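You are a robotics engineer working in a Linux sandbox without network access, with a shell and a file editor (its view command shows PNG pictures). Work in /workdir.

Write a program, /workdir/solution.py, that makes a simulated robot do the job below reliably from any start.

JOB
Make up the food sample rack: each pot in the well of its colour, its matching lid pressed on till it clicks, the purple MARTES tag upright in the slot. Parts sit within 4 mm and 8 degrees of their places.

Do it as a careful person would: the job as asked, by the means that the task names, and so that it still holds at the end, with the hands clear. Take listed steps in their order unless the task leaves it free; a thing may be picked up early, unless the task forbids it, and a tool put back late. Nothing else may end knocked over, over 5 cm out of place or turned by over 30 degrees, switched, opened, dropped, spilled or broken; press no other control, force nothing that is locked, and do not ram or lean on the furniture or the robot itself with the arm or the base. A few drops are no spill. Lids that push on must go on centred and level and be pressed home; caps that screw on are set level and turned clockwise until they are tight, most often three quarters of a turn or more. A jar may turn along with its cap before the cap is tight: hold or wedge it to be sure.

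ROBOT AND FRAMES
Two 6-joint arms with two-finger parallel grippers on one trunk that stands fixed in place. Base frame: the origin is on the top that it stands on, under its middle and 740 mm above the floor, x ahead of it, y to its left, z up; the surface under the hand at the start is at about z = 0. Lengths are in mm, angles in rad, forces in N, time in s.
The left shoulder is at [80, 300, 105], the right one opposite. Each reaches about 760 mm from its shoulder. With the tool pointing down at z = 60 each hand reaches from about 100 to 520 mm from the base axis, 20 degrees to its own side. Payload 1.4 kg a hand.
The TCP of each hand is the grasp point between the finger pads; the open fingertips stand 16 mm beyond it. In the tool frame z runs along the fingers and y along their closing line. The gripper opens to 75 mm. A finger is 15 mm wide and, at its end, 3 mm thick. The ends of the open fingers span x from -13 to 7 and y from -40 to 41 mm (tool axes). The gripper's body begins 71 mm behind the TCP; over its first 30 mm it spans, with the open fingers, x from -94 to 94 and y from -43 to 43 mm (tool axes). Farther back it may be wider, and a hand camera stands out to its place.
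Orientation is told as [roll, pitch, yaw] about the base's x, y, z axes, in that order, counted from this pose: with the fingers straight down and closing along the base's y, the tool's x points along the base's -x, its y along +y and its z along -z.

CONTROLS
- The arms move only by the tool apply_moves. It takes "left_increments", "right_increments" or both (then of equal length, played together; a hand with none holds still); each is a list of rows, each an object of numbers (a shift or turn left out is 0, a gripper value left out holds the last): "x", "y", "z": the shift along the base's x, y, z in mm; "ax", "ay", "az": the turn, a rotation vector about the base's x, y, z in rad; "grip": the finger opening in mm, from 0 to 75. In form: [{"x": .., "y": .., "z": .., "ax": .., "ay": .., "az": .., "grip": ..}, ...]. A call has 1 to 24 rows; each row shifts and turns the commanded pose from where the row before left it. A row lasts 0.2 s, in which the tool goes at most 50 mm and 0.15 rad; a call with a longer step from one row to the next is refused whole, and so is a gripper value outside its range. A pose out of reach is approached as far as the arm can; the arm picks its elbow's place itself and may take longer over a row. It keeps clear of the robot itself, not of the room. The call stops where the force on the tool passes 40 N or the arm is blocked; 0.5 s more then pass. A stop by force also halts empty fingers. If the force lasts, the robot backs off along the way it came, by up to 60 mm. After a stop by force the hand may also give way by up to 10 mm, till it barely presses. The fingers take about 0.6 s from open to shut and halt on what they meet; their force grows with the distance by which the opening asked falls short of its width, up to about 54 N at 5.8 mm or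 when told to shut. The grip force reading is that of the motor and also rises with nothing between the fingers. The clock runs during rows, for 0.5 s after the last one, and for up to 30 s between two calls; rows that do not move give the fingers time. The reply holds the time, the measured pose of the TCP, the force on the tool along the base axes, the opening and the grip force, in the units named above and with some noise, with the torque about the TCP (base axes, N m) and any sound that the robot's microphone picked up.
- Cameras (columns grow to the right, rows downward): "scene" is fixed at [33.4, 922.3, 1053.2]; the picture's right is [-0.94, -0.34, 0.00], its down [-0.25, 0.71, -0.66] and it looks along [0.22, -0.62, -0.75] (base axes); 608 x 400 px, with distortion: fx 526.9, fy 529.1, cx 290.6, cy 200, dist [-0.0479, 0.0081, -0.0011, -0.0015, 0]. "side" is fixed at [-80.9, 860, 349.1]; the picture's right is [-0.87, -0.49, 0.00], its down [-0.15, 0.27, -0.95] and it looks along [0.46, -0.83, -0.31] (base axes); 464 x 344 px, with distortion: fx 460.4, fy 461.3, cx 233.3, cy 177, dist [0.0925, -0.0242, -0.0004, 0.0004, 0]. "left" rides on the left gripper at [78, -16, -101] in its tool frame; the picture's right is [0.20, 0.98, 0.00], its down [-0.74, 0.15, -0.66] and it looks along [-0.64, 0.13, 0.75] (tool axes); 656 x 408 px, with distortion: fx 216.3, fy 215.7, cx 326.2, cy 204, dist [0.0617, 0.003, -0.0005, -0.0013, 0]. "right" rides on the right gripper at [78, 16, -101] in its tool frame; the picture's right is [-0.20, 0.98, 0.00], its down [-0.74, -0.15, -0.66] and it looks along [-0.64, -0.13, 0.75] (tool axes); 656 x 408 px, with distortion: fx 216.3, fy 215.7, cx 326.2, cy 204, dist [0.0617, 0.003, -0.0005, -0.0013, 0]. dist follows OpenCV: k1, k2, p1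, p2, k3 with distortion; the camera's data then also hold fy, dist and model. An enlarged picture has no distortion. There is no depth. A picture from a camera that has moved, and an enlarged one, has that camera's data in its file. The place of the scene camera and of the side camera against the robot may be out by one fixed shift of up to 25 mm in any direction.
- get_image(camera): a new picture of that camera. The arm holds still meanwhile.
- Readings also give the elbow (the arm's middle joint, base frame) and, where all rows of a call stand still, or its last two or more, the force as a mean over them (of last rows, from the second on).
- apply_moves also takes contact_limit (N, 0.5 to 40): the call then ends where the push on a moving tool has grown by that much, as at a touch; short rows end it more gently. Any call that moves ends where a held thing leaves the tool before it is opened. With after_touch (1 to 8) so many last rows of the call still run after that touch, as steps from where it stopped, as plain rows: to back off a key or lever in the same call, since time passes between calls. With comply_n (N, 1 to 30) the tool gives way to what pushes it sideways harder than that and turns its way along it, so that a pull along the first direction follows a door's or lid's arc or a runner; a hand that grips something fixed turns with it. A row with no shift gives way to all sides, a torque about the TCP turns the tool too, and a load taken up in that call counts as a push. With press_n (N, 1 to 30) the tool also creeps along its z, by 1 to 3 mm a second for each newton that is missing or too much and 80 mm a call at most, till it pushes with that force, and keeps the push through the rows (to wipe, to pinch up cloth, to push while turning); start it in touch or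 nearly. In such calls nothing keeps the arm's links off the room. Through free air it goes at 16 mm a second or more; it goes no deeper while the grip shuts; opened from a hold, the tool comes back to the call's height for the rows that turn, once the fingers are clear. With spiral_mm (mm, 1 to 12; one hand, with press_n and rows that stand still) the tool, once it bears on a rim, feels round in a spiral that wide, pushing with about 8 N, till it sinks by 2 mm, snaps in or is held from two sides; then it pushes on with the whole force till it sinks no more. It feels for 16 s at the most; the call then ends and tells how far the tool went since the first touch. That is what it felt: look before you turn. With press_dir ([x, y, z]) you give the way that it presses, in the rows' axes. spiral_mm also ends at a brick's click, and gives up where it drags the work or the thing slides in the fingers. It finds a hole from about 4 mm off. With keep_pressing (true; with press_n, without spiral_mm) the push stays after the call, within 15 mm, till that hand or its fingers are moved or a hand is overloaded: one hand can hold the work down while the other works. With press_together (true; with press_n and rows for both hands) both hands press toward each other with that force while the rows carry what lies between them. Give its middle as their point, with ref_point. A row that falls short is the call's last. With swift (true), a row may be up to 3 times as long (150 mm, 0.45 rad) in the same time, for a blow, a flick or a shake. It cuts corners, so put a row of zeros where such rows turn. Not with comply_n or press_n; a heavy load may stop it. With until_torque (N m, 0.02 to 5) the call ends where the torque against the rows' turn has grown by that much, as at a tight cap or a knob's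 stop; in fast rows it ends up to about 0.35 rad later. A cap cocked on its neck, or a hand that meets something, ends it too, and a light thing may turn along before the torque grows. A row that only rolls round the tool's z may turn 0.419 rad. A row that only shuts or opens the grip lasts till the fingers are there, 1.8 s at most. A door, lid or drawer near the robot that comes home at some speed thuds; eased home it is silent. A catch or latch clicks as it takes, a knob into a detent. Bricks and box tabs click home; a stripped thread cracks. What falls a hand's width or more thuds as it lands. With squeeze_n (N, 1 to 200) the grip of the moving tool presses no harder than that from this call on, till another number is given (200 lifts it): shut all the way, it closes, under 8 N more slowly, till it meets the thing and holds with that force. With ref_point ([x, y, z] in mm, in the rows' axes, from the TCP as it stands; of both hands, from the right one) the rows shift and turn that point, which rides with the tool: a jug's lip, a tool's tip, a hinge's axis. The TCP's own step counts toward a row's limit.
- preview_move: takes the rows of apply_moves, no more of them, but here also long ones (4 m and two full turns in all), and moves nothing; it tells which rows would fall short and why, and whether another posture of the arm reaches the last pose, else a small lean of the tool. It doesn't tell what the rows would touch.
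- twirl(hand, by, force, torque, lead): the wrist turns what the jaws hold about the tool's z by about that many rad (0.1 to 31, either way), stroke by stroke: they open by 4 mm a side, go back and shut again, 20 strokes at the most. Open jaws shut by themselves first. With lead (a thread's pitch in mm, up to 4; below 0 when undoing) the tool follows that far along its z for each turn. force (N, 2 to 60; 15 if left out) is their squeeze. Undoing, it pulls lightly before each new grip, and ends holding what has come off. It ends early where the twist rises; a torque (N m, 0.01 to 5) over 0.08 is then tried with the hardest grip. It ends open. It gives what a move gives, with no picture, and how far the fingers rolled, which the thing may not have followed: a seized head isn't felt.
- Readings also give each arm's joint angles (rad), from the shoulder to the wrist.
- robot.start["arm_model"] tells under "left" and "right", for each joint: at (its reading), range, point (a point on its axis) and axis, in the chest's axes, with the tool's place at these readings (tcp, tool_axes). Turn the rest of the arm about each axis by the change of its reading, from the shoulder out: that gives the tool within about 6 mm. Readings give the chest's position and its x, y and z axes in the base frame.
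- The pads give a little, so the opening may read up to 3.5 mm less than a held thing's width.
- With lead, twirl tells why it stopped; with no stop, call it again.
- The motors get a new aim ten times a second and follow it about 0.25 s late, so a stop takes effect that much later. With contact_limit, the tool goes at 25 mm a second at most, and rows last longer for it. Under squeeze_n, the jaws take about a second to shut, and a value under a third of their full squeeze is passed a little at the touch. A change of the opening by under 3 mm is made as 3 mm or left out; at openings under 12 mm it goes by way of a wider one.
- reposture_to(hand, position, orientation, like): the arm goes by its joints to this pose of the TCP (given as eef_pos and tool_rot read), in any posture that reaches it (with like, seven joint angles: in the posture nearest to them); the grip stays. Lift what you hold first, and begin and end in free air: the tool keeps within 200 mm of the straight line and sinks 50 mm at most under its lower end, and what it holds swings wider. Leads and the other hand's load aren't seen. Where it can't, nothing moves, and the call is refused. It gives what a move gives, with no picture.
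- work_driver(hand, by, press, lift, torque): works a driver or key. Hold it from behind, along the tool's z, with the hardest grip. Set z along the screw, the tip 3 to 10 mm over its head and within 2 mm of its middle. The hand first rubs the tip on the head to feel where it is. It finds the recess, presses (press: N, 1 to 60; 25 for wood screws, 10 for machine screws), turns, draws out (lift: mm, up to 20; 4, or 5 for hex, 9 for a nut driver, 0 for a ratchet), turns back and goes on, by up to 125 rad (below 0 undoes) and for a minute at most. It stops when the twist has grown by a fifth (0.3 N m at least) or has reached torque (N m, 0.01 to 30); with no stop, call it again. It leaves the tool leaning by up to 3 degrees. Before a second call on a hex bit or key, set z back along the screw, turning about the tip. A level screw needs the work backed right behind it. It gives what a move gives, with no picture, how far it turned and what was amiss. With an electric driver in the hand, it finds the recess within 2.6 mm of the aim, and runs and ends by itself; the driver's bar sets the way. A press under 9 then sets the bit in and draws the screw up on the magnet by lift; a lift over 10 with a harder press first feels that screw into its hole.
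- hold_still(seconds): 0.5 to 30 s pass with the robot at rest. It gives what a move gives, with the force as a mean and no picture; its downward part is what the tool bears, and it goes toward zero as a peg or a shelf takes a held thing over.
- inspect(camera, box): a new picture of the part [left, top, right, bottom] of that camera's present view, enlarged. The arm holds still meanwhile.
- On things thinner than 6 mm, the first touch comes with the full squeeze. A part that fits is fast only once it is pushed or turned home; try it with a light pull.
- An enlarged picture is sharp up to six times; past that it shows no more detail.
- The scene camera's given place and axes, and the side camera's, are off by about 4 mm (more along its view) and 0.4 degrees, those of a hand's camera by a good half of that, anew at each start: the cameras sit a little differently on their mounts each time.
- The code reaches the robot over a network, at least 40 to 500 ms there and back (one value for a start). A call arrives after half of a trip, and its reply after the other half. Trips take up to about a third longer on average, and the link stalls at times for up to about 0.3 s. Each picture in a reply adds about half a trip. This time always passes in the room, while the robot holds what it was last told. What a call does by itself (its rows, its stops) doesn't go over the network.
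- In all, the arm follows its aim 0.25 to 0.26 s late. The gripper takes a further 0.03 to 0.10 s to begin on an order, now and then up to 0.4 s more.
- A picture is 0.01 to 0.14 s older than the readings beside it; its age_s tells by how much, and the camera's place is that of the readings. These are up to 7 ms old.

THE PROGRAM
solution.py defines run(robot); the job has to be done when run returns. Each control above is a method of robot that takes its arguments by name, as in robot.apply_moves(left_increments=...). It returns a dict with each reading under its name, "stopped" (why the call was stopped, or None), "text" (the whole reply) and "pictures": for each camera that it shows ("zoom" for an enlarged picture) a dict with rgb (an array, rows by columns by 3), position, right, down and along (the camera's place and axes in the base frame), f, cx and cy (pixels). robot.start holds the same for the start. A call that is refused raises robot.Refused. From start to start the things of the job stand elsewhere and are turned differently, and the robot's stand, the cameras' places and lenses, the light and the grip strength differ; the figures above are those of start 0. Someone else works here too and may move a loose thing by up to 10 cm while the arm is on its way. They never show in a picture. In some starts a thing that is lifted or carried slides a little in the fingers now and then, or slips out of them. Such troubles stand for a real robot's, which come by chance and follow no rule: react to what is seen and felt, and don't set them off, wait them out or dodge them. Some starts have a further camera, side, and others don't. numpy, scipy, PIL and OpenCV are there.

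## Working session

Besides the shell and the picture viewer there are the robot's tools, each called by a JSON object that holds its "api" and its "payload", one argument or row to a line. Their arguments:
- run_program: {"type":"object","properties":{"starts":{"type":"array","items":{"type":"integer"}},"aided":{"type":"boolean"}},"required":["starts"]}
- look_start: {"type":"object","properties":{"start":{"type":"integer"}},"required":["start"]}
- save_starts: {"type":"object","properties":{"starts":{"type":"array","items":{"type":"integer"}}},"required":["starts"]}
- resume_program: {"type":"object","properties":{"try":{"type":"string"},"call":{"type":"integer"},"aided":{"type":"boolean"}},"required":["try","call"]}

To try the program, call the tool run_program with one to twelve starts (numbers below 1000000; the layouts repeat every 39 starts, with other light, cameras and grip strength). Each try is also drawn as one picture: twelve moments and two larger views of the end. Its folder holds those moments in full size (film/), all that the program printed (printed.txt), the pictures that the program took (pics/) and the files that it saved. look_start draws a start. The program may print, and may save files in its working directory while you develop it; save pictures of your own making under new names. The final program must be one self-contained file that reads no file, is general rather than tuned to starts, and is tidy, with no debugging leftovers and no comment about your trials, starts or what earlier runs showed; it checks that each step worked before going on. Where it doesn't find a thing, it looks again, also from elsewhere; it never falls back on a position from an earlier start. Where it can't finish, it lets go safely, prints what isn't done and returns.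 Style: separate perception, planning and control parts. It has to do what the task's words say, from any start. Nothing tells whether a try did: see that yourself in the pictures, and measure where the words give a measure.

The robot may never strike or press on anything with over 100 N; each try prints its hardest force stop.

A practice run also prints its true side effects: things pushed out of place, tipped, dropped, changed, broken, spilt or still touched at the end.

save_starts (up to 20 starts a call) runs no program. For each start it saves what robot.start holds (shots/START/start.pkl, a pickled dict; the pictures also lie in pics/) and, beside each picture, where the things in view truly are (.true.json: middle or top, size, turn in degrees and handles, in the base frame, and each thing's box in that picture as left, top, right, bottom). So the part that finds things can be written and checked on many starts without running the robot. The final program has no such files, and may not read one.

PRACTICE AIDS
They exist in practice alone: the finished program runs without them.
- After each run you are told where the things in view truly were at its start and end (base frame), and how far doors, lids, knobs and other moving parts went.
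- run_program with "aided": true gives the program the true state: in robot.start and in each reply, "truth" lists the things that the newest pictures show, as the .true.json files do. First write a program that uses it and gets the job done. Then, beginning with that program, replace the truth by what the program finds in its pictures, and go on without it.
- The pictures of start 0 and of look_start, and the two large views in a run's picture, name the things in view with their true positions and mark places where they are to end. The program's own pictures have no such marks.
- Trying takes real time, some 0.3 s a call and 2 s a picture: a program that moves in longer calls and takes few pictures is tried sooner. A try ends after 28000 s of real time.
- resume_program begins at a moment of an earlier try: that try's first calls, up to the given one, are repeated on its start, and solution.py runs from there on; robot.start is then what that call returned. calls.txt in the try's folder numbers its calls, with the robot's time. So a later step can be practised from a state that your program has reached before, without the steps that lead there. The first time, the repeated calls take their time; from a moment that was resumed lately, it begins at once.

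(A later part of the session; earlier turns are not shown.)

```bash
cd /workdir && wc -l src/*.py dev/*.py && cat src/a_model.py
```

```text
   313 src/a_model.py
   410 src/b_percep.py
   206 src/c_plan.py
   220 src/d_control.py
    19 dev/cal0.py
    45 dev/cal1.py
    39 dev/cal2.py
    25 dev/cal3.py
    22 dev/cal4.py
    28 dev/colstat.py
     8 dev/crop.py
    30 dev/dbg.py
    42 dev/ex.py
    32 dev/exp1.py
    14 dev/exp2.py
     9 dev/fing0.py
    22 dev/geo0.py
    45 dev/kin.py
    32 dev/kin0.py
     5 dev/load.py
    12 dev/mont.py
    41 dev/opt_look.py
     8 dev/overview.py
     7 dev/prev0.py
    31 dev/prev1.py
  1149 dev/prog.py
    17 dev/t1.py
    34 dev/t2.py
    11 dev/t3.py
    41 dev/tail.py
     5 dev/v1.py
   104 dev/vis0.py
  3026 total
"""Makes up the food sample rack: pots into their wells, lids pressed on, the purple tag into the slot.

Models      the arms, the hands and the things of the job.
Perception  one filter for the places of the things and the errors of the arms, fed by colour edges
            in the pictures of the hand cameras.
Planning    which hand takes a thing, how it leans and turns, and the way that it goes.
Control     rows for the robot, and the skills made of them.

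Lengths are in mm and angles in rad. A pose is a 4 x 4 matrix. "Read" poses are what the motors tell,
"true" poses are those in the map, whose z = 0 is the table.
"""
import copy
import itertools
from collections import namedtuple

import cv2
import numpy as np
from scipy.spatial import ConvexHull
from scipy.spatial.transform import Rotation

# ======================================================================================================
# Geometry
# ======================================================================================================

X, Y, Z = np.eye(3)


def turn(vector):
    return cv2.Rodrigues(np.array(vector, float))[0]


def turn_vector(rotation):
    return Rotation.from_matrix(rotation).as_rotvec()


def frame(origin=(0, 0, 0), rotation=np.eye(3)):
    pose = np.eye(4)
    pose[:3, :3], pose[:3, 3] = rotation, origin
    return pose


def inverse(pose):
    return frame(-pose[:3, :3].T @ pose[:3, 3], pose[:3, :3].T)


def mapped(pose, points):
    return np.asarray(points) @ pose[:3, :3].T + pose[:3, 3]


def raised(pose, by):
    return frame(by * Z) @ pose


def heading(vector):
    return np.arctan2(vector[1], vector[0])


def wrapped(angle):
    return (angle + np.pi) % (2 * np.pi) - np.pi


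def lean(pose):
    """Angle between a thing's own up and the vertical."""
    return np.arccos(np.clip(pose[2, 2], -1, 1))


def circle(angles):
    return np.c_[np.cos(angles), np.sin(angles), np.zeros(len(angles))]


def unit(vectors):
    return vectors / np.maximum(np.linalg.norm(vectors, axis=-1, keepdims=True), 1e-9)


# A solid is convex, and given by FACES planes (normal, offset) that are negative inside.
FACES = 14


def box(low, high):
    planes = np.r_[np.c_[np.eye(3), -np.array(high, float)], np.c_[-np.eye(3), low]]
    return np.resize(planes, (FACES, 4))


def cylinder(radius, bottom, top):
    sides = circle(np.linspace(0, 2 * np.pi, FACES - 2, endpoint=False))
    return np.r_[np.c_[sides, np.full(len(sides), -radius)], [[0, 0, 1, -top], [0, 0, -1, bottom]]]


def hull(points):
    return np.resize(np.unique(ConvexHull(points).equations.round(6), axis=0), (FACES, 4))


def gaps(solids, points):
    """Distance from each point to the nearest solid."""
    return (solids[..., :3] @ points.T + solids[..., 3:]).max(1).min(0, initial=np.inf)


def hidden(solids, points, eye, margin):
    """Which points have a solid, grown by the margin, between them and the eye."""
    at_point = solids[..., :3] @ points.T + solids[..., 3:] - margin
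    at_eye = solids[..., :3] @ eye[:, None] + solids[..., 3:] - margin
    crossing = at_point / np.where(at_point == at_eye, 1e-9, at_point - at_eye)
    enters = np.where(at_point > at_eye, crossing, 0).max(1).clip(0)
    leaves = np.where(at_point < at_eye, crossing, 1).min(1).clip(max=1)
    return (enters < leaves).any(0)


# ======================================================================================================
# Models: the robot
# ======================================================================================================

SIDES = {"left": 1, "right": -1}
FOOT = {side: np.array([60., 300. * sign, 0.]) for side, sign in SIDES.items()}
SHOULDER_OUT, SHOULDER_UP, UPPER_ARM, WRIST_LINK = 20., 105., 264., 74.
FOREARM = np.array([245., 0., 60.])
WRIST_TO_TCP = np.array([166.3, 0., -44.])
FLANGE_TO_TOOL = np.array([[0., 0., 1.], [0., 1., 0.], [-1., 0., 0.]])
TOOL_DOWN = np.diag([-1., 1., -1.])
JOINT_LOW = np.array([-2.583, -1.536, 0.45, -1.536, 0.035, -2.059])  # the elbow stays bent
JOINT_HIGH = np.array([3.019, 2.059, 3.054, 1.536, 3.107, 2.059])
LINK_WEIGHTS = np.array([12.8, 9.8, 4.4, 8.8])
WIDE_OPEN, FINGERTIP = 75., 16.


def forward(side, joints):
    """The tool's pose at these joint angles, and the places of shoulder, elbow and the two wrist joints."""
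    sign = SIDES[side]
    rotation = turn(-sign * joints[0] * Z)
    chain = [FOOT[side] + rotation @ [SHOULDER_OUT, 0, SHOULDER_UP]]
    for angle, link in ((joints[1], UPPER_ARM * Z), (joints[2] - np.pi / 2, FOREARM), (joints[3], WRIST_LINK * X)):
        rotation = rotation @ turn(angle * Y)
        chain.append(chain[-1] + rotation @ link)
    rotation = rotation @ turn(sign * (joints[4] - np.pi / 2) * Z) @ turn(-sign * joints[5] * X)
    return frame(chain[-1] + rotation @ WRIST_TO_TCP, rotation @ FLANGE_TO_TOOL), np.array(chain)


def backward(side, tool):
    """Joint angles for the tool's pose; where it is too far, those of the arm stretched toward it."""
    sign = SIDES[side]
    flange = tool[:3, :3] @ FLANGE_TO_TOOL.T
    wrist = tool[:3, 3] - flange @ WRIST_TO_TCP - FOOT[side]
    azimuth = heading(wrist)
    flange = turn(-azimuth * Z) @ flange
    pitch, swing = np.arctan2(-flange[2, 0], flange[0, 0]), np.arcsin(np.clip(flange[1, 0], -1, 1))
    rolled = turn(-swing * Z) @ turn(-pitch * Y) @ flange
    out = np.hypot(*wrist[:2]) - SHOULDER_OUT - WRIST_LINK * np.cos(pitch)
    up = wrist[2] - SHOULDER_UP + WRIST_LINK * np.sin(pitch)
    span = np.hypot(out, up)
    bend = np.arccos(np.clip((UPPER_ARM ** 2 + span ** 2 - FOREARM @ FOREARM) / (2 * UPPER_ARM * span), -1, 1))
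    shoulder = np.arctan2(out, up) - bend
    slope = np.arctan2(UPPER_ARM * np.cos(shoulder) - up, out - UPPER_ARM * np.sin(shoulder))
    slope += np.arctan2(FOREARM[2], FOREARM[0])
    return np.array([-sign * azimuth, shoulder, slope - shoulder + np.pi / 2, pitch - slope,
                     np.pi / 2 + sign * swing, -sign * np.arctan2(rolled[2, 1], rolled[1, 1])])


def gravity_torques(side, joints):
    """What the arm's own weight puts on shoulder, elbow and wrist, in N m."""
    tool, chain = forward(side, joints)
    masses = np.r_[(chain[:-1] + chain[1:]) / 2, [chain[-1] + 60 * tool[:3, 2]]]
    outward = turn(-SIDES[side] * joints[0] * Z) @ X
    return np.array([LINK_WEIGHTS[i:] @ (masses[i:] - chain[i]) @ outward for i in range(3)]) / 1000


# What sets an arm's true pose off its readings. PLAY is the part that changes from move to move.
BASE_SHIFT, BASE_TURN, OFFSET, SAG, CAMERA_SHIFT, CAMERA_TURN, PLAY = (
    slice(a, b) for a, b in itertools.pairwise((0, 3, 6, 12, 15, 18, 21, 27)))
ERROR_SPREAD = np.r_[12, 5, 5, np.radians([0.4, 1.2, 0.05]),
                     np.radians([0.7, 1.2, 1.5, 2.5, 2.5, 2.5]), np.radians([0.12, 0.2, 1.0]),
                     2.5, 2.5, 2.5, np.radians([0.3, 0.3, 0.3]),
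                     np.radians([0.12, 0.05, 0.06, 0.08, 0.08, 0.08])]


def base_error(side, errors):
    return frame(FOOT[side] + errors[BASE_SHIFT], turn(errors[BASE_TURN])) @ frame(-FOOT[side])


def joint_errors(errors, torques):
    return errors[OFFSET] + errors[PLAY] + np.r_[0, errors[SAG] * torques, 0, 0]


def true_pose(side, errors, read):
    joints = backward(side, read)
    joints = joints + joint_errors(errors, gravity_torques(side, joints))
    return base_error(side, errors) @ forward(side, joints)[0]


def read_pose(side, errors, true):
    joints = backward(side, inverse(base_error(side, errors)) @ true)
    torques = gravity_torques(side, joints - errors[OFFSET])
    return forward(side, joints - joint_errors(errors, torques))[0]


def hand_balls(side, opening):
    """Centres and radii of balls that stand for the hand and its camera, in the tool's frame."""
    balls = [(-44, 0, z, 30) for z in (-100, -130, -160)]
    balls += [(-110, 0, -166, 32), (76, -16 * SIDES[side], -106, 22), (40, -8 * SIDES[side], -115, 12)]
    for sign, (height, thickness) in itertools.product(
            (-1, 1), ((0, 3), (8, 4), (16, 5), (25, 7), (35, 10), (50, 17), (70, 26), (87, 28))):
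        for x in np.linspace(7, -5 - 0.93 * height, 2 + height // 15):
            balls.append((x, sign * (opening / 2 + thickness), FINGERTIP - height, 0))
    return np.array(balls, float)


def hand_solids(opening):
    """What the hand hides from its camera, in the tool's frame."""
    corners = np.array([(7, 0, 16), (-5, 0, 16), (7, 3, 16), (-5, 3, 16),
                        (7, 0, -70), (7, 24, -70), (-85, 0, -70), (-85, 24, -70)]) + opening / 2 * Y
    return np.array([hull(corners), hull(corners * [1, -1, 1]), box((-94, -66, -200), (10, 66, -62))])


# The camera's pole and the arms' feet.
FIXTURES = np.array([cylinder(58, 0, 70), cylinder(36, 0, 600),
                     *(cylinder(42, 0, 140) @ frame(-foot) for foot in FOOT.values())])


# ======================================================================================================
# Models: the things. Each has its origin in the middle of its underside.
# ======================================================================================================

# Hue and its tolerance in degrees, least saturation, least brightness.
PAINT = {"red": (359, 11, .45, 40), "orange": (22, 10, .5, 40), "yellow": (46, 12, .45, 40),
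         "green": (135, 25, .25, 30), "blue": (220, 18, .33, 40),
         "purple": (265, 20, .35, 30), "pink": (325, 16, .35, 40), "teal": (185, 14, .35, 30)}
FOOD = {"red": (10, 12, .35, 40), "orange": (24, 10, .35, 40), "yellow": (45, 12, .3, 40),
        "green": (112, 28, .25, 30), "blue": (42, 24, .08, 45)}
WELLS = {"orange": (-80, 40), "blue": (0, 40), "red": (80, 40), "green": (-80, -40), "yellow": (0, -40)}
SLOT = (80, -40)

RACK_HALF, RACK_TOP, WELL_FLOOR, RING_INNER, RING_OUTER = (125, 83), 26., 8., 28., 36.
POT_RADIUS, POT_HEIGHT, FOOD_RADIUS, FOOD_TOP = 24.5, 58., 22.4, 51.8
LABEL_RADIUS, LABEL_BOTTOM, LABEL_TOP = 24.7, 19.6, 44.7
LID_RADIUS, LID_HEIGHT, LID_HOME = 27.8, 13.6, 47.
TAG_HALF, TAG_HEIGHT = (2., 27.5), 52.
HOLDER_FLOOR, SLOT_DEPTH, SLOT_MOUTH = 6., 18., 4.

Thing = namedtuple("Thing", "kind colour")
RACK, TAG = Thing("rack", "white"), Thing("tag", "purple")
POTS = [Thing("pot", colour) for colour in WELLS]
LIDS = [Thing("lid", colour) for colour in WELLS]
THINGS = [RACK, *POTS, *LIDS, TAG, Thing("tag", "pink"), Thing("tag", "teal")]

SOLIDS = {
    "rack": np.array([box((-RACK_HALF[0], -RACK_HALF[1], 0), (*RACK_HALF, RACK_TOP)),
                      box((-33, -7, 0), (33, 7, SLOT_DEPTH)) @ inverse(frame((*SLOT, RACK_TOP)))]),
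    "pot": np.array([cylinder(POT_RADIUS, 0, POT_HEIGHT)]),
    "lid": np.array([cylinder(LID_RADIUS, 0, LID_HEIGHT)]),
    "tag": np.array([box((-TAG_HALF[0], -TAG_HALF[1], 0), (*TAG_HALF, TAG_HEIGHT))])}
HOLDER_PIECE = np.array([box((-20, -43, -HOLDER_FLOOR), (20, 43, 0)), box((-7, -33, 0), (7, 33, SLOT_DEPTH))])


def edge(points, along, outward, paint):
    """Rows of an outline: a point, the edge's direction, a direction away from the paint, the paint."""
    return np.hstack([np.broadcast_to(part, (len(points), np.shape(part)[-1]))
                      for part in (points, along, outward, paint)])


AROUND = circle(np.linspace(0, 2 * np.pi, 48, endpoint=False))
TANGENTS = np.cross(Z, AROUND)


def flanks(radius, heights, eye, paint):
    """The two lines where a cylinder turns away from the eye."""
    spread = np.arccos(min(radius / np.hypot(*eye[:2]), 1))
    normals = circle(heading(eye) + np.array([-spread, spread])) if spread > 0.5 else []
    return [edge(radius * normal + np.outer(heights, Z), Z, normal, paint) for normal in normals]


def facing(radius, height, eye):
    return (unit(eye - radius * AROUND - height * Z) * AROUND).sum(1)


def rack_outline(colour, eye):
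    return [edge(radius * AROUND + (*well, RACK_TOP), TANGENTS, sign * AROUND, PAINT[name])
            for name, well in WELLS.items() for radius, sign in ((RING_OUTER, 1), (RING_INNER, -1))]


def pot_outline(colour, eye):
    parts = flanks(LABEL_RADIUS, np.linspace(LABEL_BOTTOM + 3, LABEL_TOP - 3, 6), eye, PAINT[colour])
    for height, outward in ((LABEL_BOTTOM, -Z), (LABEL_TOP, Z)):
        label = edge(LABEL_RADIUS * AROUND + height * Z, TANGENTS, outward, PAINT[colour])
        parts.append(label[facing(LABEL_RADIUS, height, eye) > 0.15])
    food = edge(FOOD_RADIUS * AROUND + FOOD_TOP * Z, TANGENTS, AROUND, FOOD[colour])
    return parts + [food[(facing(FOOD_RADIUS, FOOD_TOP, eye) < 0) & (eye[2] > FOOD_TOP)]]


def lid_outline(colour, eye):
    parts = flanks(LID_RADIUS, np.linspace(3, LID_HEIGHT - 3, 3), eye, PAINT[colour])
    for height, normal, end_seen in ((0, -Z, eye[2] < 0), (LID_HEIGHT, Z, eye[2] > LID_HEIGHT)):
        rim = edge(LID_RADIUS * AROUND + height * Z, TANGENTS, unit(AROUND + normal), PAINT[colour])
        side = facing(LID_RADIUS, height, eye)
        parts.append(rim[side < -0.03 if end_seen else side > 0.05])
    return parts


def tag_outline(colour, eye):
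    half, middle, parts = np.array([*TAG_HALF, TAG_HEIGHT / 2]), TAG_HEIGHT / 2 * Z, []
    for along, first, second in ((Y, X, Z), (Z, X, Y)):
        steps = np.outer(np.linspace(-0.85, 0.85, 14), along * half)
        for a, b in itertools.product((first, -first), (second, -second)):
            corner = middle + (a + b) * half
            if ((eye - corner) @ a) * ((eye - corner) @ b) < 0:
                parts.append(edge(corner + steps, along, unit(a + b), PAINT[colour]))
    return parts


def slot_outline(colour, eye):
    """Where a standing tag goes out of sight in its slot."""
    mouth = np.outer(np.linspace(-0.85, 0.85, 14), TAG_HALF[1] * Y) + (np.sign(eye[0]) * SLOT_MOUTH, 0, SLOT_DEPTH)
    return [edge(mouth, Y, -Z, PAINT[colour])] if abs(eye[0]) > 0.6 * eye[2] else []


OUTLINES = {"rack": rack_outline, "pot": pot_outline, "lid": lid_outline, "tag": tag_outline}
```

```bash
cd /workdir && cat src/b_percep.py
```

```text
# ======================================================================================================
# Perception
# ======================================================================================================

def painted(hsv, paint):
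    hue, tolerance, saturation, brightness = paint
    return ((np.abs((hsv[..., 0] - hue + 180) % 360 - 180) < tolerance)
            & (hsv[..., 1] > saturation) & (hsv[..., 2] > brightness))


def camera_pose(picture):
    axes = np.c_[picture["right"], picture["down"], picture["along"]]
    return frame(picture["position"], Rotation.from_matrix(axes).as_matrix())


class View:
    """A picture of a hand camera, with its colour cast taken out."""

    def __init__(self, side, picture, mount, opening):
        self.side, self.mount, self.opening = side, mount, opening
        self.read = camera_pose(picture) @ inverse(mount)
        self.focal = np.array([picture["f"], picture.get("fy", picture["f"])])
        self.centre = np.array([picture["cx"], picture["cy"]])
        self.distortion = np.array(picture.get("dist", np.zeros(5)), float)
        rgb = picture["rgb"].astype(np.float32)
        self.size = np.array(rgb.shape[1::-1])
        self.rgb = rgb / self._cast(rgb[::4, ::4].reshape(-1, 3))
        self.hsv = cv2.cvtColor(cv2.GaussianBlur(self.rgb, (0, 0), 0.7), cv2.COLOR_RGB2HSV)

    @staticmethod
    def _cast(pixels):
        top = pixels.max(1)
        greys = pixels[(pixels.min(1) > 0.75 * top) & (top > 90) & (top < 220)]
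        return np.median(greys / greys.mean(1, keepdims=True), 0) if len(greys) > 200 else np.float32(1)

    def project(self, points):
        """Pixels of points in the camera's frame."""
        x, y = np.clip(points[:, :2] / np.maximum(points[:, 2:], 1e-3), -3, 3).T
        k1, k2, p1, p2, k3 = self.distortion
        r2 = x * x + y * y
        gain = 1 + r2 * (k1 + r2 * (k2 + r2 * k3))
        return self.centre + self.focal * np.c_[x * gain + 2 * p1 * x * y + p2 * (r2 + 2 * x * x),
                                                y * gain + 2 * p2 * x * y + p1 * (r2 + 2 * y * y)]

    def rays(self, pixels):
        matrix = np.array([[self.focal[0], 0, self.centre[0]], [0, self.focal[1], self.centre[1]], [0, 0, 1]])
        flat = cv2.undistortPoints(np.array(pixels, float).reshape(-1, 1, 2), matrix, self.distortion)[:, 0]
        return np.c_[flat, np.ones(len(flat))]

    def contains(self, pixels):
        return ((pixels > 4) & (pixels < self.size - 5)).all(1)

    def blobs(self, paint):
        """The convex outlines of the patches of one paint."""
        mask = cv2.morphologyEx(np.uint8(painted(self.hsv, paint)), cv2.MORPH_CLOSE, np.ones((3, 3)))
        contours = cv2.findContours(mask, cv2.RETR_EXTERNAL, cv2.CHAIN_APPROX_SIMPLE)[0]
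        return [cv2.convexHull(contour)[:, 0] for contour in contours if cv2.contourArea(contour) > 25]

    def find_edges(self, pixels, normals, paints, window):
        """How far along each normal the paint ends, in pixels; nan where it doesn't within the window."""
        steps = np.arange(-np.ceil(window) - 2, np.ceil(window) + 2.1, 0.5)
        lines = np.float32(pixels[:, None] + normals[:, None] * steps[:, None])
        colours = cv2.remap(self.rgb, lines, None, cv2.INTER_LINEAR, borderMode=cv2.BORDER_REPLICATE)
        inside = painted(cv2.cvtColor(colours, cv2.COLOR_RGB2HSV), paints.T[..., None])
        change = np.linalg.norm(colours[:, 5:-1] - colours[:, 1:-5], axis=2)
        before, here, after = change[:, :-2], change[:, 1:-1], change[:, 2:]
        score = here * (here >= before) * (here >= after) * np.exp(-0.5 * (steps[4:-4] / window) ** 2)
        score *= (inside[:, :-8] | inside[:, 1:-7]) * (1 - 0.8 * inside[:, 8:])
        best = np.arange(len(pixels)), score.argmax(1)
        peak = 0.25 * (before - after)[best] / np.minimum((before - 2 * here + after)[best], -1e-6)
        return np.where(score[best] > 8, steps[4:-4][best[1]] + peak, np.nan)


ARM_STATES = len(ERROR_SPREAD)
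STATES = len(SIDES) * ARM_STATES + 6 * len(THINGS)
ARM_SLOT = {side: slice(i * ARM_STATES, (i + 1) * ARM_STATES) for i, side in enumerate(SIDES)}
THING_SLOT = {thing: slice(STATES - 6 * (i + 1), STATES - 6 * i) for i, thing in enumerate(THINGS)}


# Spreads of a thing's six states. A held thing's y is the fingers' closing line.
ON_TABLE = (60, 60, 0.15, 0.002, 0.002, 0.5)
SET_DOWN = (1, 1, 0.3, 0.008, 0.008, 0.02)
ASKEW = (4, 4, 4, 0.15, 0.15, 0.1)
DRIFT = (0.1, 0.1, 0, 0, 0, 0)
GRIPPED = (1, 0.4, 1, 0.01, 0.02, 0.01)
CREEP = (0.2, 0.05, 0.2, 0.001, 0.005, 0.001)
SLID = (6, 2, 6, 0.05, 0.2, 0.05)


def twist(change):
    return np.r_[change[:3, 3], turn_vector(change[:3, :3])]


def twist_about(pose):
    """Takes a shift along the pose's axes and a turn about its origin to a twist about the map's origin."""
    rotation = pose[:3, :3]
    return np.block([[rotation, np.cross(pose[:3, 3], rotation.T).T], [np.zeros((3, 3)), rotation]])


class Belief:
    """The arms' errors and the things' poses, with their joint covariance.

    The pose of a held thing is in its tool's frame. A thing's states are a shift and a turn in its own frame.
    """

    def __init__(self):
        self.errors = {side: np.zeros(ARM_STATES) for side in SIDES}
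        self.poses, self.holders = {}, {}
        self.covariance = np.diag(np.r_[np.tile(ERROR_SPREAD, len(SIDES)), np.zeros(6 * len(THINGS))] ** 2)

    def shifted(self, step=np.zeros(STATES)):
        other = copy.copy(self)
        other.errors = {side: self.errors[side] + step[slot] for side, slot in ARM_SLOT.items()}
        other.poses = {thing: pose @ frame(step[THING_SLOT[thing]][:3], turn(step[THING_SLOT[thing]][3:]))
                       for thing, pose in self.poses.items()}
        other.holders, other.covariance = dict(self.holders), self.covariance.copy()
        return other

    def _restart(self, states, spread):
        self.covariance[states, :] = self.covariance[:, states] = 0
        self.covariance[states, states] = np.diag(np.square(spread))

    def put(self, thing, pose, spread, holder=None):
        self.forget(thing)
        self.poses[thing] = pose
        if holder:
            self.holders[thing] = holder
        self._restart(THING_SLOT[thing], spread)

    def forget(self, thing):
        self.poses.pop(thing, None)
        self.holders.pop(thing, None)

    def loosen(self, thing, spread):
        self.covariance[THING_SLOT[thing], THING_SLOT[thing]] += np.diag(np.square(spread))

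    def renew_play(self, side):
        self.errors[side][PLAY] = 0
        first = ARM_SLOT[side].start
        self._restart(slice(first + PLAY.start, first + PLAY.stop), ERROR_SPREAD[PLAY])

    def frames(self, view, nudge=0):
        """True poses of the tool and of the camera when the picture was taken."""
        errors = self.errors[view.side] + nudge
        tool = true_pose(view.side, errors, view.read)
        return tool, tool @ frame(errors[CAMERA_SHIFT]) @ view.mount @ frame(rotation=turn(errors[CAMERA_TURN]))

    def place(self, thing, tool):
        return tool @ self.poses[thing] if thing in self.holders else self.poses[thing]

    def is_on_rack(self, thing):
        if thing == RACK or thing in self.holders or RACK not in self.poses:
            return False
        return (np.abs((inverse(self.poses[RACK]) @ self.poses[thing])[:2, 3]) < RACK_HALF).all()

    def is_slotted(self, thing):
        return thing.kind == "tag" and thing not in self.holders and lean(self.poses[thing]) < 0.3

    def solids(self, but=()):
        """What stands on the table, with the piece of the holder under each tag that is in it."""
        solids = [FIXTURES]
        for thing, pose in self.poses.items():
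            if thing not in but and thing not in self.holders:
                solids.append(SOLIDS[thing.kind] @ inverse(pose))
            if self.is_slotted(thing) and not self.is_on_rack(thing):
                solids.append(HOLDER_PIECE @ inverse(pose))
        return np.concatenate(solids)


class Support(namedtuple("Support", "points share matched")):
    """Points of a thing's outline that should show, their share of the whole, and the share of them found."""

    @property
    def in_view(self):
        return self.points >= 14

    @property
    def confirmed(self):
        return self.in_view and self.matched >= 0.55

    @property
    def convincing(self):
        return self.points >= 24 and self.share > 0.4 and self.matched >= 0.7


class EdgeFit:
    """Corrects a belief by the outlines of things in one picture: an iterated Kalman step."""

    EDGE_NOISE, NARROW_WINDOW, FARTHEST = 0.5, 2.5, 650.

    def __init__(self, view, belief):
        self.view = view
        self.hand = hand_solids(view.opening)
        self.tool_motion, self.camera_motion = np.zeros((2, 6, STATES))
        tool, camera = belief.frames(view)
        for i, nudge in enumerate(1e-5 * np.eye(ARM_STATES), ARM_SLOT[view.side].start):
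            nudged_tool, nudged_camera = belief.frames(view, nudge)
            self.tool_motion[:, i] = 1e5 * twist(nudged_tool @ inverse(tool))
            self.camera_motion[:, i] = 1e5 * twist(nudged_camera @ inverse(camera))

    def motion(self, belief, thing, pose):
        """The thing's twist against the camera, per unit of each state."""
        motion = self.tool_motion * (thing in belief.holders) - self.camera_motion
        motion[:, THING_SLOT[thing]] = twist_about(pose)
        return motion

    def outline(self, belief, thing, tool, camera):
        """The part of the outline that should show: pixels, normals, paints, and pixels moved per twist."""
        view, pose, eye = self.view, belief.place(thing, tool), camera[:3, 3]
        shapes = [OUTLINES[thing.kind]] + [slot_outline] * bool(belief.is_slotted(thing))
        rows = np.vstack([np.zeros((0, 13))] + [part for shape in shapes
                                                for part in shape(thing.colour, mapped(inverse(pose), eye))])
        whole, points = max(len(rows), 1), mapped(pose, rows[:, :3])
        seen = mapped(inverse(camera), points)
        keep = view.contains(view.project(seen)) & (np.linalg.norm(seen, axis=1) < self.FARTHEST)
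        if keep.any():
            solids = [belief.solids(but=[thing]), self.hand @ inverse(tool)]
            solids += [SOLIDS[other.kind] @ inverse(tool @ belief.poses[other])
                       for other, side in belief.holders.items() if other != thing and side == view.side]
            keep[keep] = ~hidden(np.concatenate(solids), (points + 4 * unit(eye - points))[keep], eye, 1.2)
        rows, points, seen = rows[keep], points[keep], seen[keep]
        pixels = view.project(seen)
        slopes = np.stack([(view.project(seen + 0.01 * axis) - pixels) / 0.01 for axis in camera[:3, :3]], 2)
        along = unit(np.einsum("nij,nj->ni", slopes, rows[:, 3:6] @ pose[:3, :3].T))
        normals = along[:, ::-1] * [1, -1]
        gradients = np.einsum("ni,nij->nj", normals, slopes)
        signs = np.sign((gradients * (rows[:, 6:9] @ pose[:3, :3].T)).sum(1))[:, None]
        normals, gradients = normals * signs, gradients * signs
        return pixels, normals, rows[:, 9:], np.c_[gradients, np.cross(points, gradients)], len(rows) / whole

    def first_window(self, belief, thing, levers, motion):
        spread = np.sqrt(((levers @ (motion @ belief.covariance @ motion.T)) * levers).sum(1).max())
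        scale = np.median(np.linalg.norm(levers[:, :3], axis=1))
        return max(min(3 * spread, (24 if thing == RACK else 15) * scale), 4)

    def run(self, prior, things, start=None):
        """The corrected belief, and the support that each thing has in it."""
        step = np.zeros(STATES) if start is None else start
        windows, supports, settled = {}, {}, 0
        while settled < 2:
            belief = prior.shifted(step)
            tool, camera = belief.frames(self.view)
            information, pull = np.zeros((STATES, STATES)), np.zeros(STATES)
            for thing in things:
                pixels, normals, paints, levers, share = self.outline(belief, thing, tool, camera)
                supports[thing] = Support(len(pixels), share, 0.)
                if not supports[thing].in_view:
                    windows[thing] = self.NARROW_WINDOW
                    continue
                motion = self.motion(belief, thing, belief.place(thing, tool))
                if thing in windows:
                    windows[thing] = max(0.7 * windows[thing], self.NARROW_WINDOW)
                else:
                    windows[thing] = self.first_window(prior, thing, levers, motion)
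                misses = self.view.find_edges(pixels, normals, paints, windows[thing])
                found = np.isfinite(misses)
                misses, levers = misses[found], levers[found]
                noise = self.EDGE_NOISE * windows[thing] / self.NARROW_WINDOW
                weights = 1 / (noise ** 2 + misses ** 2 / 1.5)
                information += motion.T @ (levers.T * weights @ levers) @ motion
                pull += motion.T @ (levers.T @ (weights * misses))
                supports[thing] = Support(len(pixels), share, np.sum(np.abs(misses) < 1) / len(pixels))
            covariance = np.linalg.solve(np.eye(STATES) + prior.covariance @ information, prior.covariance)
            step = covariance @ (pull + information @ step)
            settled += all(window <= self.NARROW_WINDOW for window in windows.values())
        belief = prior.shifted(step)
        belief.covariance = (covariance + covariance.T) / 2
        return belief, supports

    def explain(self, prior, thing, found):
        """The step by which the prior agrees with where a thing was found; None if the thing has been moved."""
        marks = [(*well, RACK_TOP) for well in WELLS.values()] if thing == RACK else [10 * Z]
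        expected = mapped(prior.poses[thing], marks)
        seen = mapped(prior.frames(self.view)[1] @ inverse(found.frames(self.view)[1]) @ found.poses[thing], marks)
        levers = np.vstack([np.c_[np.eye(3), np.cross(point, np.eye(3))] for point in expected])
        slopes = levers @ self.motion(prior, thing, prior.poses[thing])
        miss = (seen - expected).ravel()
        weighted = np.linalg.solve(slopes @ prior.covariance @ slopes.T + 4 * np.eye(len(miss)), miss)
        return prior.covariance @ slopes.T @ weighted if miss @ weighted < 30 else None


def patches(view, camera, colour, height):
    """Where the patches of a paint lie if they are at this height: their middles and their outlines."""
    for blob in view.blobs(PAINT[colour]):
        rays = view.rays(blob) @ camera[:3, :3].T
        moments = cv2.moments(blob)
        middle = camera[:3, :3] @ view.rays([moments["m10"] / moments["m00"], moments["m01"] / moments["m00"]])[0]
        if unit(middle)[2] < -0.2:
            reach = (height - camera[2, 3]) / middle[2]
            yield camera[:3, 3] + reach * middle, camera[:3, 3] + reach * rays


def rack_guesses(view, camera):
    """Poses of the rack from pairs of ring-sized patches, those that explain the most patches first."""
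    rings = [(colour, middle[:2]) for colour in WELLS for middle, outline in patches(view, camera, colour, RACK_TOP)
             if 45 < np.linalg.norm(np.ptp(outline, axis=0)) < 170]
    guesses = []
    for (first, a), (second, b) in itertools.combinations(rings, 2):
        span = np.subtract(WELLS[second], WELLS[first])
        if first != second and 0.75 < np.linalg.norm(b - a) / np.linalg.norm(span) < 1.33:
            rotation = turn((heading(b - a) - heading(span)) * Z)
            origin = (a + b - rotation[:2, :2] @ np.add(WELLS[first], WELLS[second])) / 2
            misses = [np.linalg.norm(origin + rotation[:2, :2] @ WELLS[colour] - middle) for colour, middle in rings]
            guesses.append((sum(max(1 - miss / 30, 0) for miss in misses), frame((*origin, 0), rotation)))
    return [pose for score, pose in sorted(guesses, key=lambda guess: -guess[0])[:3] if score > 2]


def part_guesses(view, camera, thing):
    """Poses of a pot, lid or tag from each patch of its paint that has about the right width."""
    height = {"pot": (LABEL_BOTTOM + LABEL_TOP) / 2, "lid": LID_HEIGHT * 0.6,
              "tag": HOLDER_FLOOR + (SLOT_DEPTH + TAG_HEIGHT) / 2}[thing.kind]
    for middle, outline in patches(view, camera, thing.colour, height):
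        away = unit((middle - camera[:3, 3]) * [1, 1, 0])
        width = np.ptp(outline @ np.cross(Z, away))
        if not 20 < width < 75 or min(np.linalg.norm(middle - foot) for foot in FOOT.values()) > 680:
            continue
        if thing.kind == "tag":
            for yaw in heading(away) + np.array([0, -0.6, 0.6]):
                yield frame((*middle[:2], HOLDER_FLOOR), turn(yaw * Z))
        else:
            yield frame(middle * [1, 1, 0] + (10 if thing.kind == "pot" else 0) * away)


class Perception:
    """Keeps the belief up to date: follows the things that it knows and looks for the others."""

    PUSHED_AT_MOST = 130.

    def __init__(self):
        self.belief = Belief()
        self.viewpoints = {thing: [] for thing in THINGS}
        self.last_places = {}

    def is_sure_of(self, thing):
        """Whether the thing has been seen from two places, as a drawing of it wouldn't be."""
        places = self.viewpoints[thing]
        return thing in self.belief.poses and len(places) > 1 and np.linalg.norm(np.ptp(places, axis=0)) > 40

    def observe(self, view):
        """Takes in a picture, and tells the support that each known thing has in it."""
        prior = self.belief
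        prior.renew_play(view.side)
        for thing in prior.poses:
            prior.loosen(thing, CREEP if thing in prior.holders else DRIFT)
        fit = EdgeFit(view, prior)
        things = [thing for thing in prior.poses if prior.holders.get(thing, view.side) == view.side]
        supports = dict.fromkeys(THINGS, Support(0, 0, 0))
        while True:
            self.belief, latest = fit.run(prior, things)
            supports.update(latest)
            if all(support.confirmed or not support.in_view for support in latest.values()):
                break
            things = [thing for thing in things if latest[thing].confirmed]
        for thing in THINGS:
            held = thing in self.belief.holders
            if supports[thing].in_view and supports[thing].matched < 0.7 and (held or self.belief.is_on_rack(thing)):
                self._refit(fit, thing, supports, SLID if held else ASKEW)
            if not (held or supports[thing].confirmed):
                self._detect(fit, thing, supports)
        tool, camera = self.belief.frames(view)
        for thing in THINGS:
            if supports[thing].confirmed:
                self.viewpoints[thing].append(camera[:3, 3])
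                self.last_places[thing] = self.belief.place(thing, tool)[:3, 3]
        return supports

    def _refit(self, fit, thing, supports, spread):
        trial = self.belief.shifted()
        trial.loosen(thing, spread)
        trial, support = fit.run(trial, [thing])
        if support[thing].convincing and support[thing].matched > supports[thing].matched + 0.15:
            self.belief, supports[thing] = trial, support[thing]

    def _best_guess(self, fit, thing, supports):
        camera = self.belief.frames(fit.view)[1]
        guesses = rack_guesses(fit.view, camera) if thing == RACK else part_guesses(fit.view, camera, thing)
        taken = self.belief.solids(but=[other for other in THINGS if not supports[other].confirmed])
        best = None, Support(0, 0, 0)
        for guess in guesses:
            if thing.kind in ("pot", "lid") and gaps(taken, guess[None, :3, 3] + 5 * Z)[0] < 5:
                continue
            trial = self.belief.shifted()
            trial.put(thing, guess, ON_TABLE)
            trial, support = fit.run(trial, [thing])
            if support[thing].convincing and support[thing].matched > best[1].matched:
                best = trial, support[thing]
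        return best

    def _detect(self, fit, thing, supports):
        found, support = self._best_guess(fit, thing, supports)
        if found is None:
            return
        step = fit.explain(self.belief, thing, found) if thing in self.belief.poses else None
        if step is not None:
            same, same_support = fit.run(self.belief, [thing], step)
            if same_support[thing].matched > support.matched - 0.1:
                self.belief, supports[thing] = same, same_support[thing]
                return
        nearby = np.linalg.norm(found.poses[thing][:3, 3] - self.last_places.get(thing, np.inf)) < self.PUSHED_AT_MOST
        if self.is_sure_of(thing) and not (nearby and (supports[thing].in_view or support.matched > 0.85)):
            return
        if thing == RACK and RACK in self.belief.poses:
            moved = found.poses[RACK] @ inverse(self.belief.poses[RACK])
            for part in filter(self.belief.is_on_rack, self.belief.poses):
                found.put(part, moved @ found.poses[part], SET_DOWN)
        if not nearby:
            self.viewpoints[thing] = []
        self.belief, supports[thing] = found, support
```

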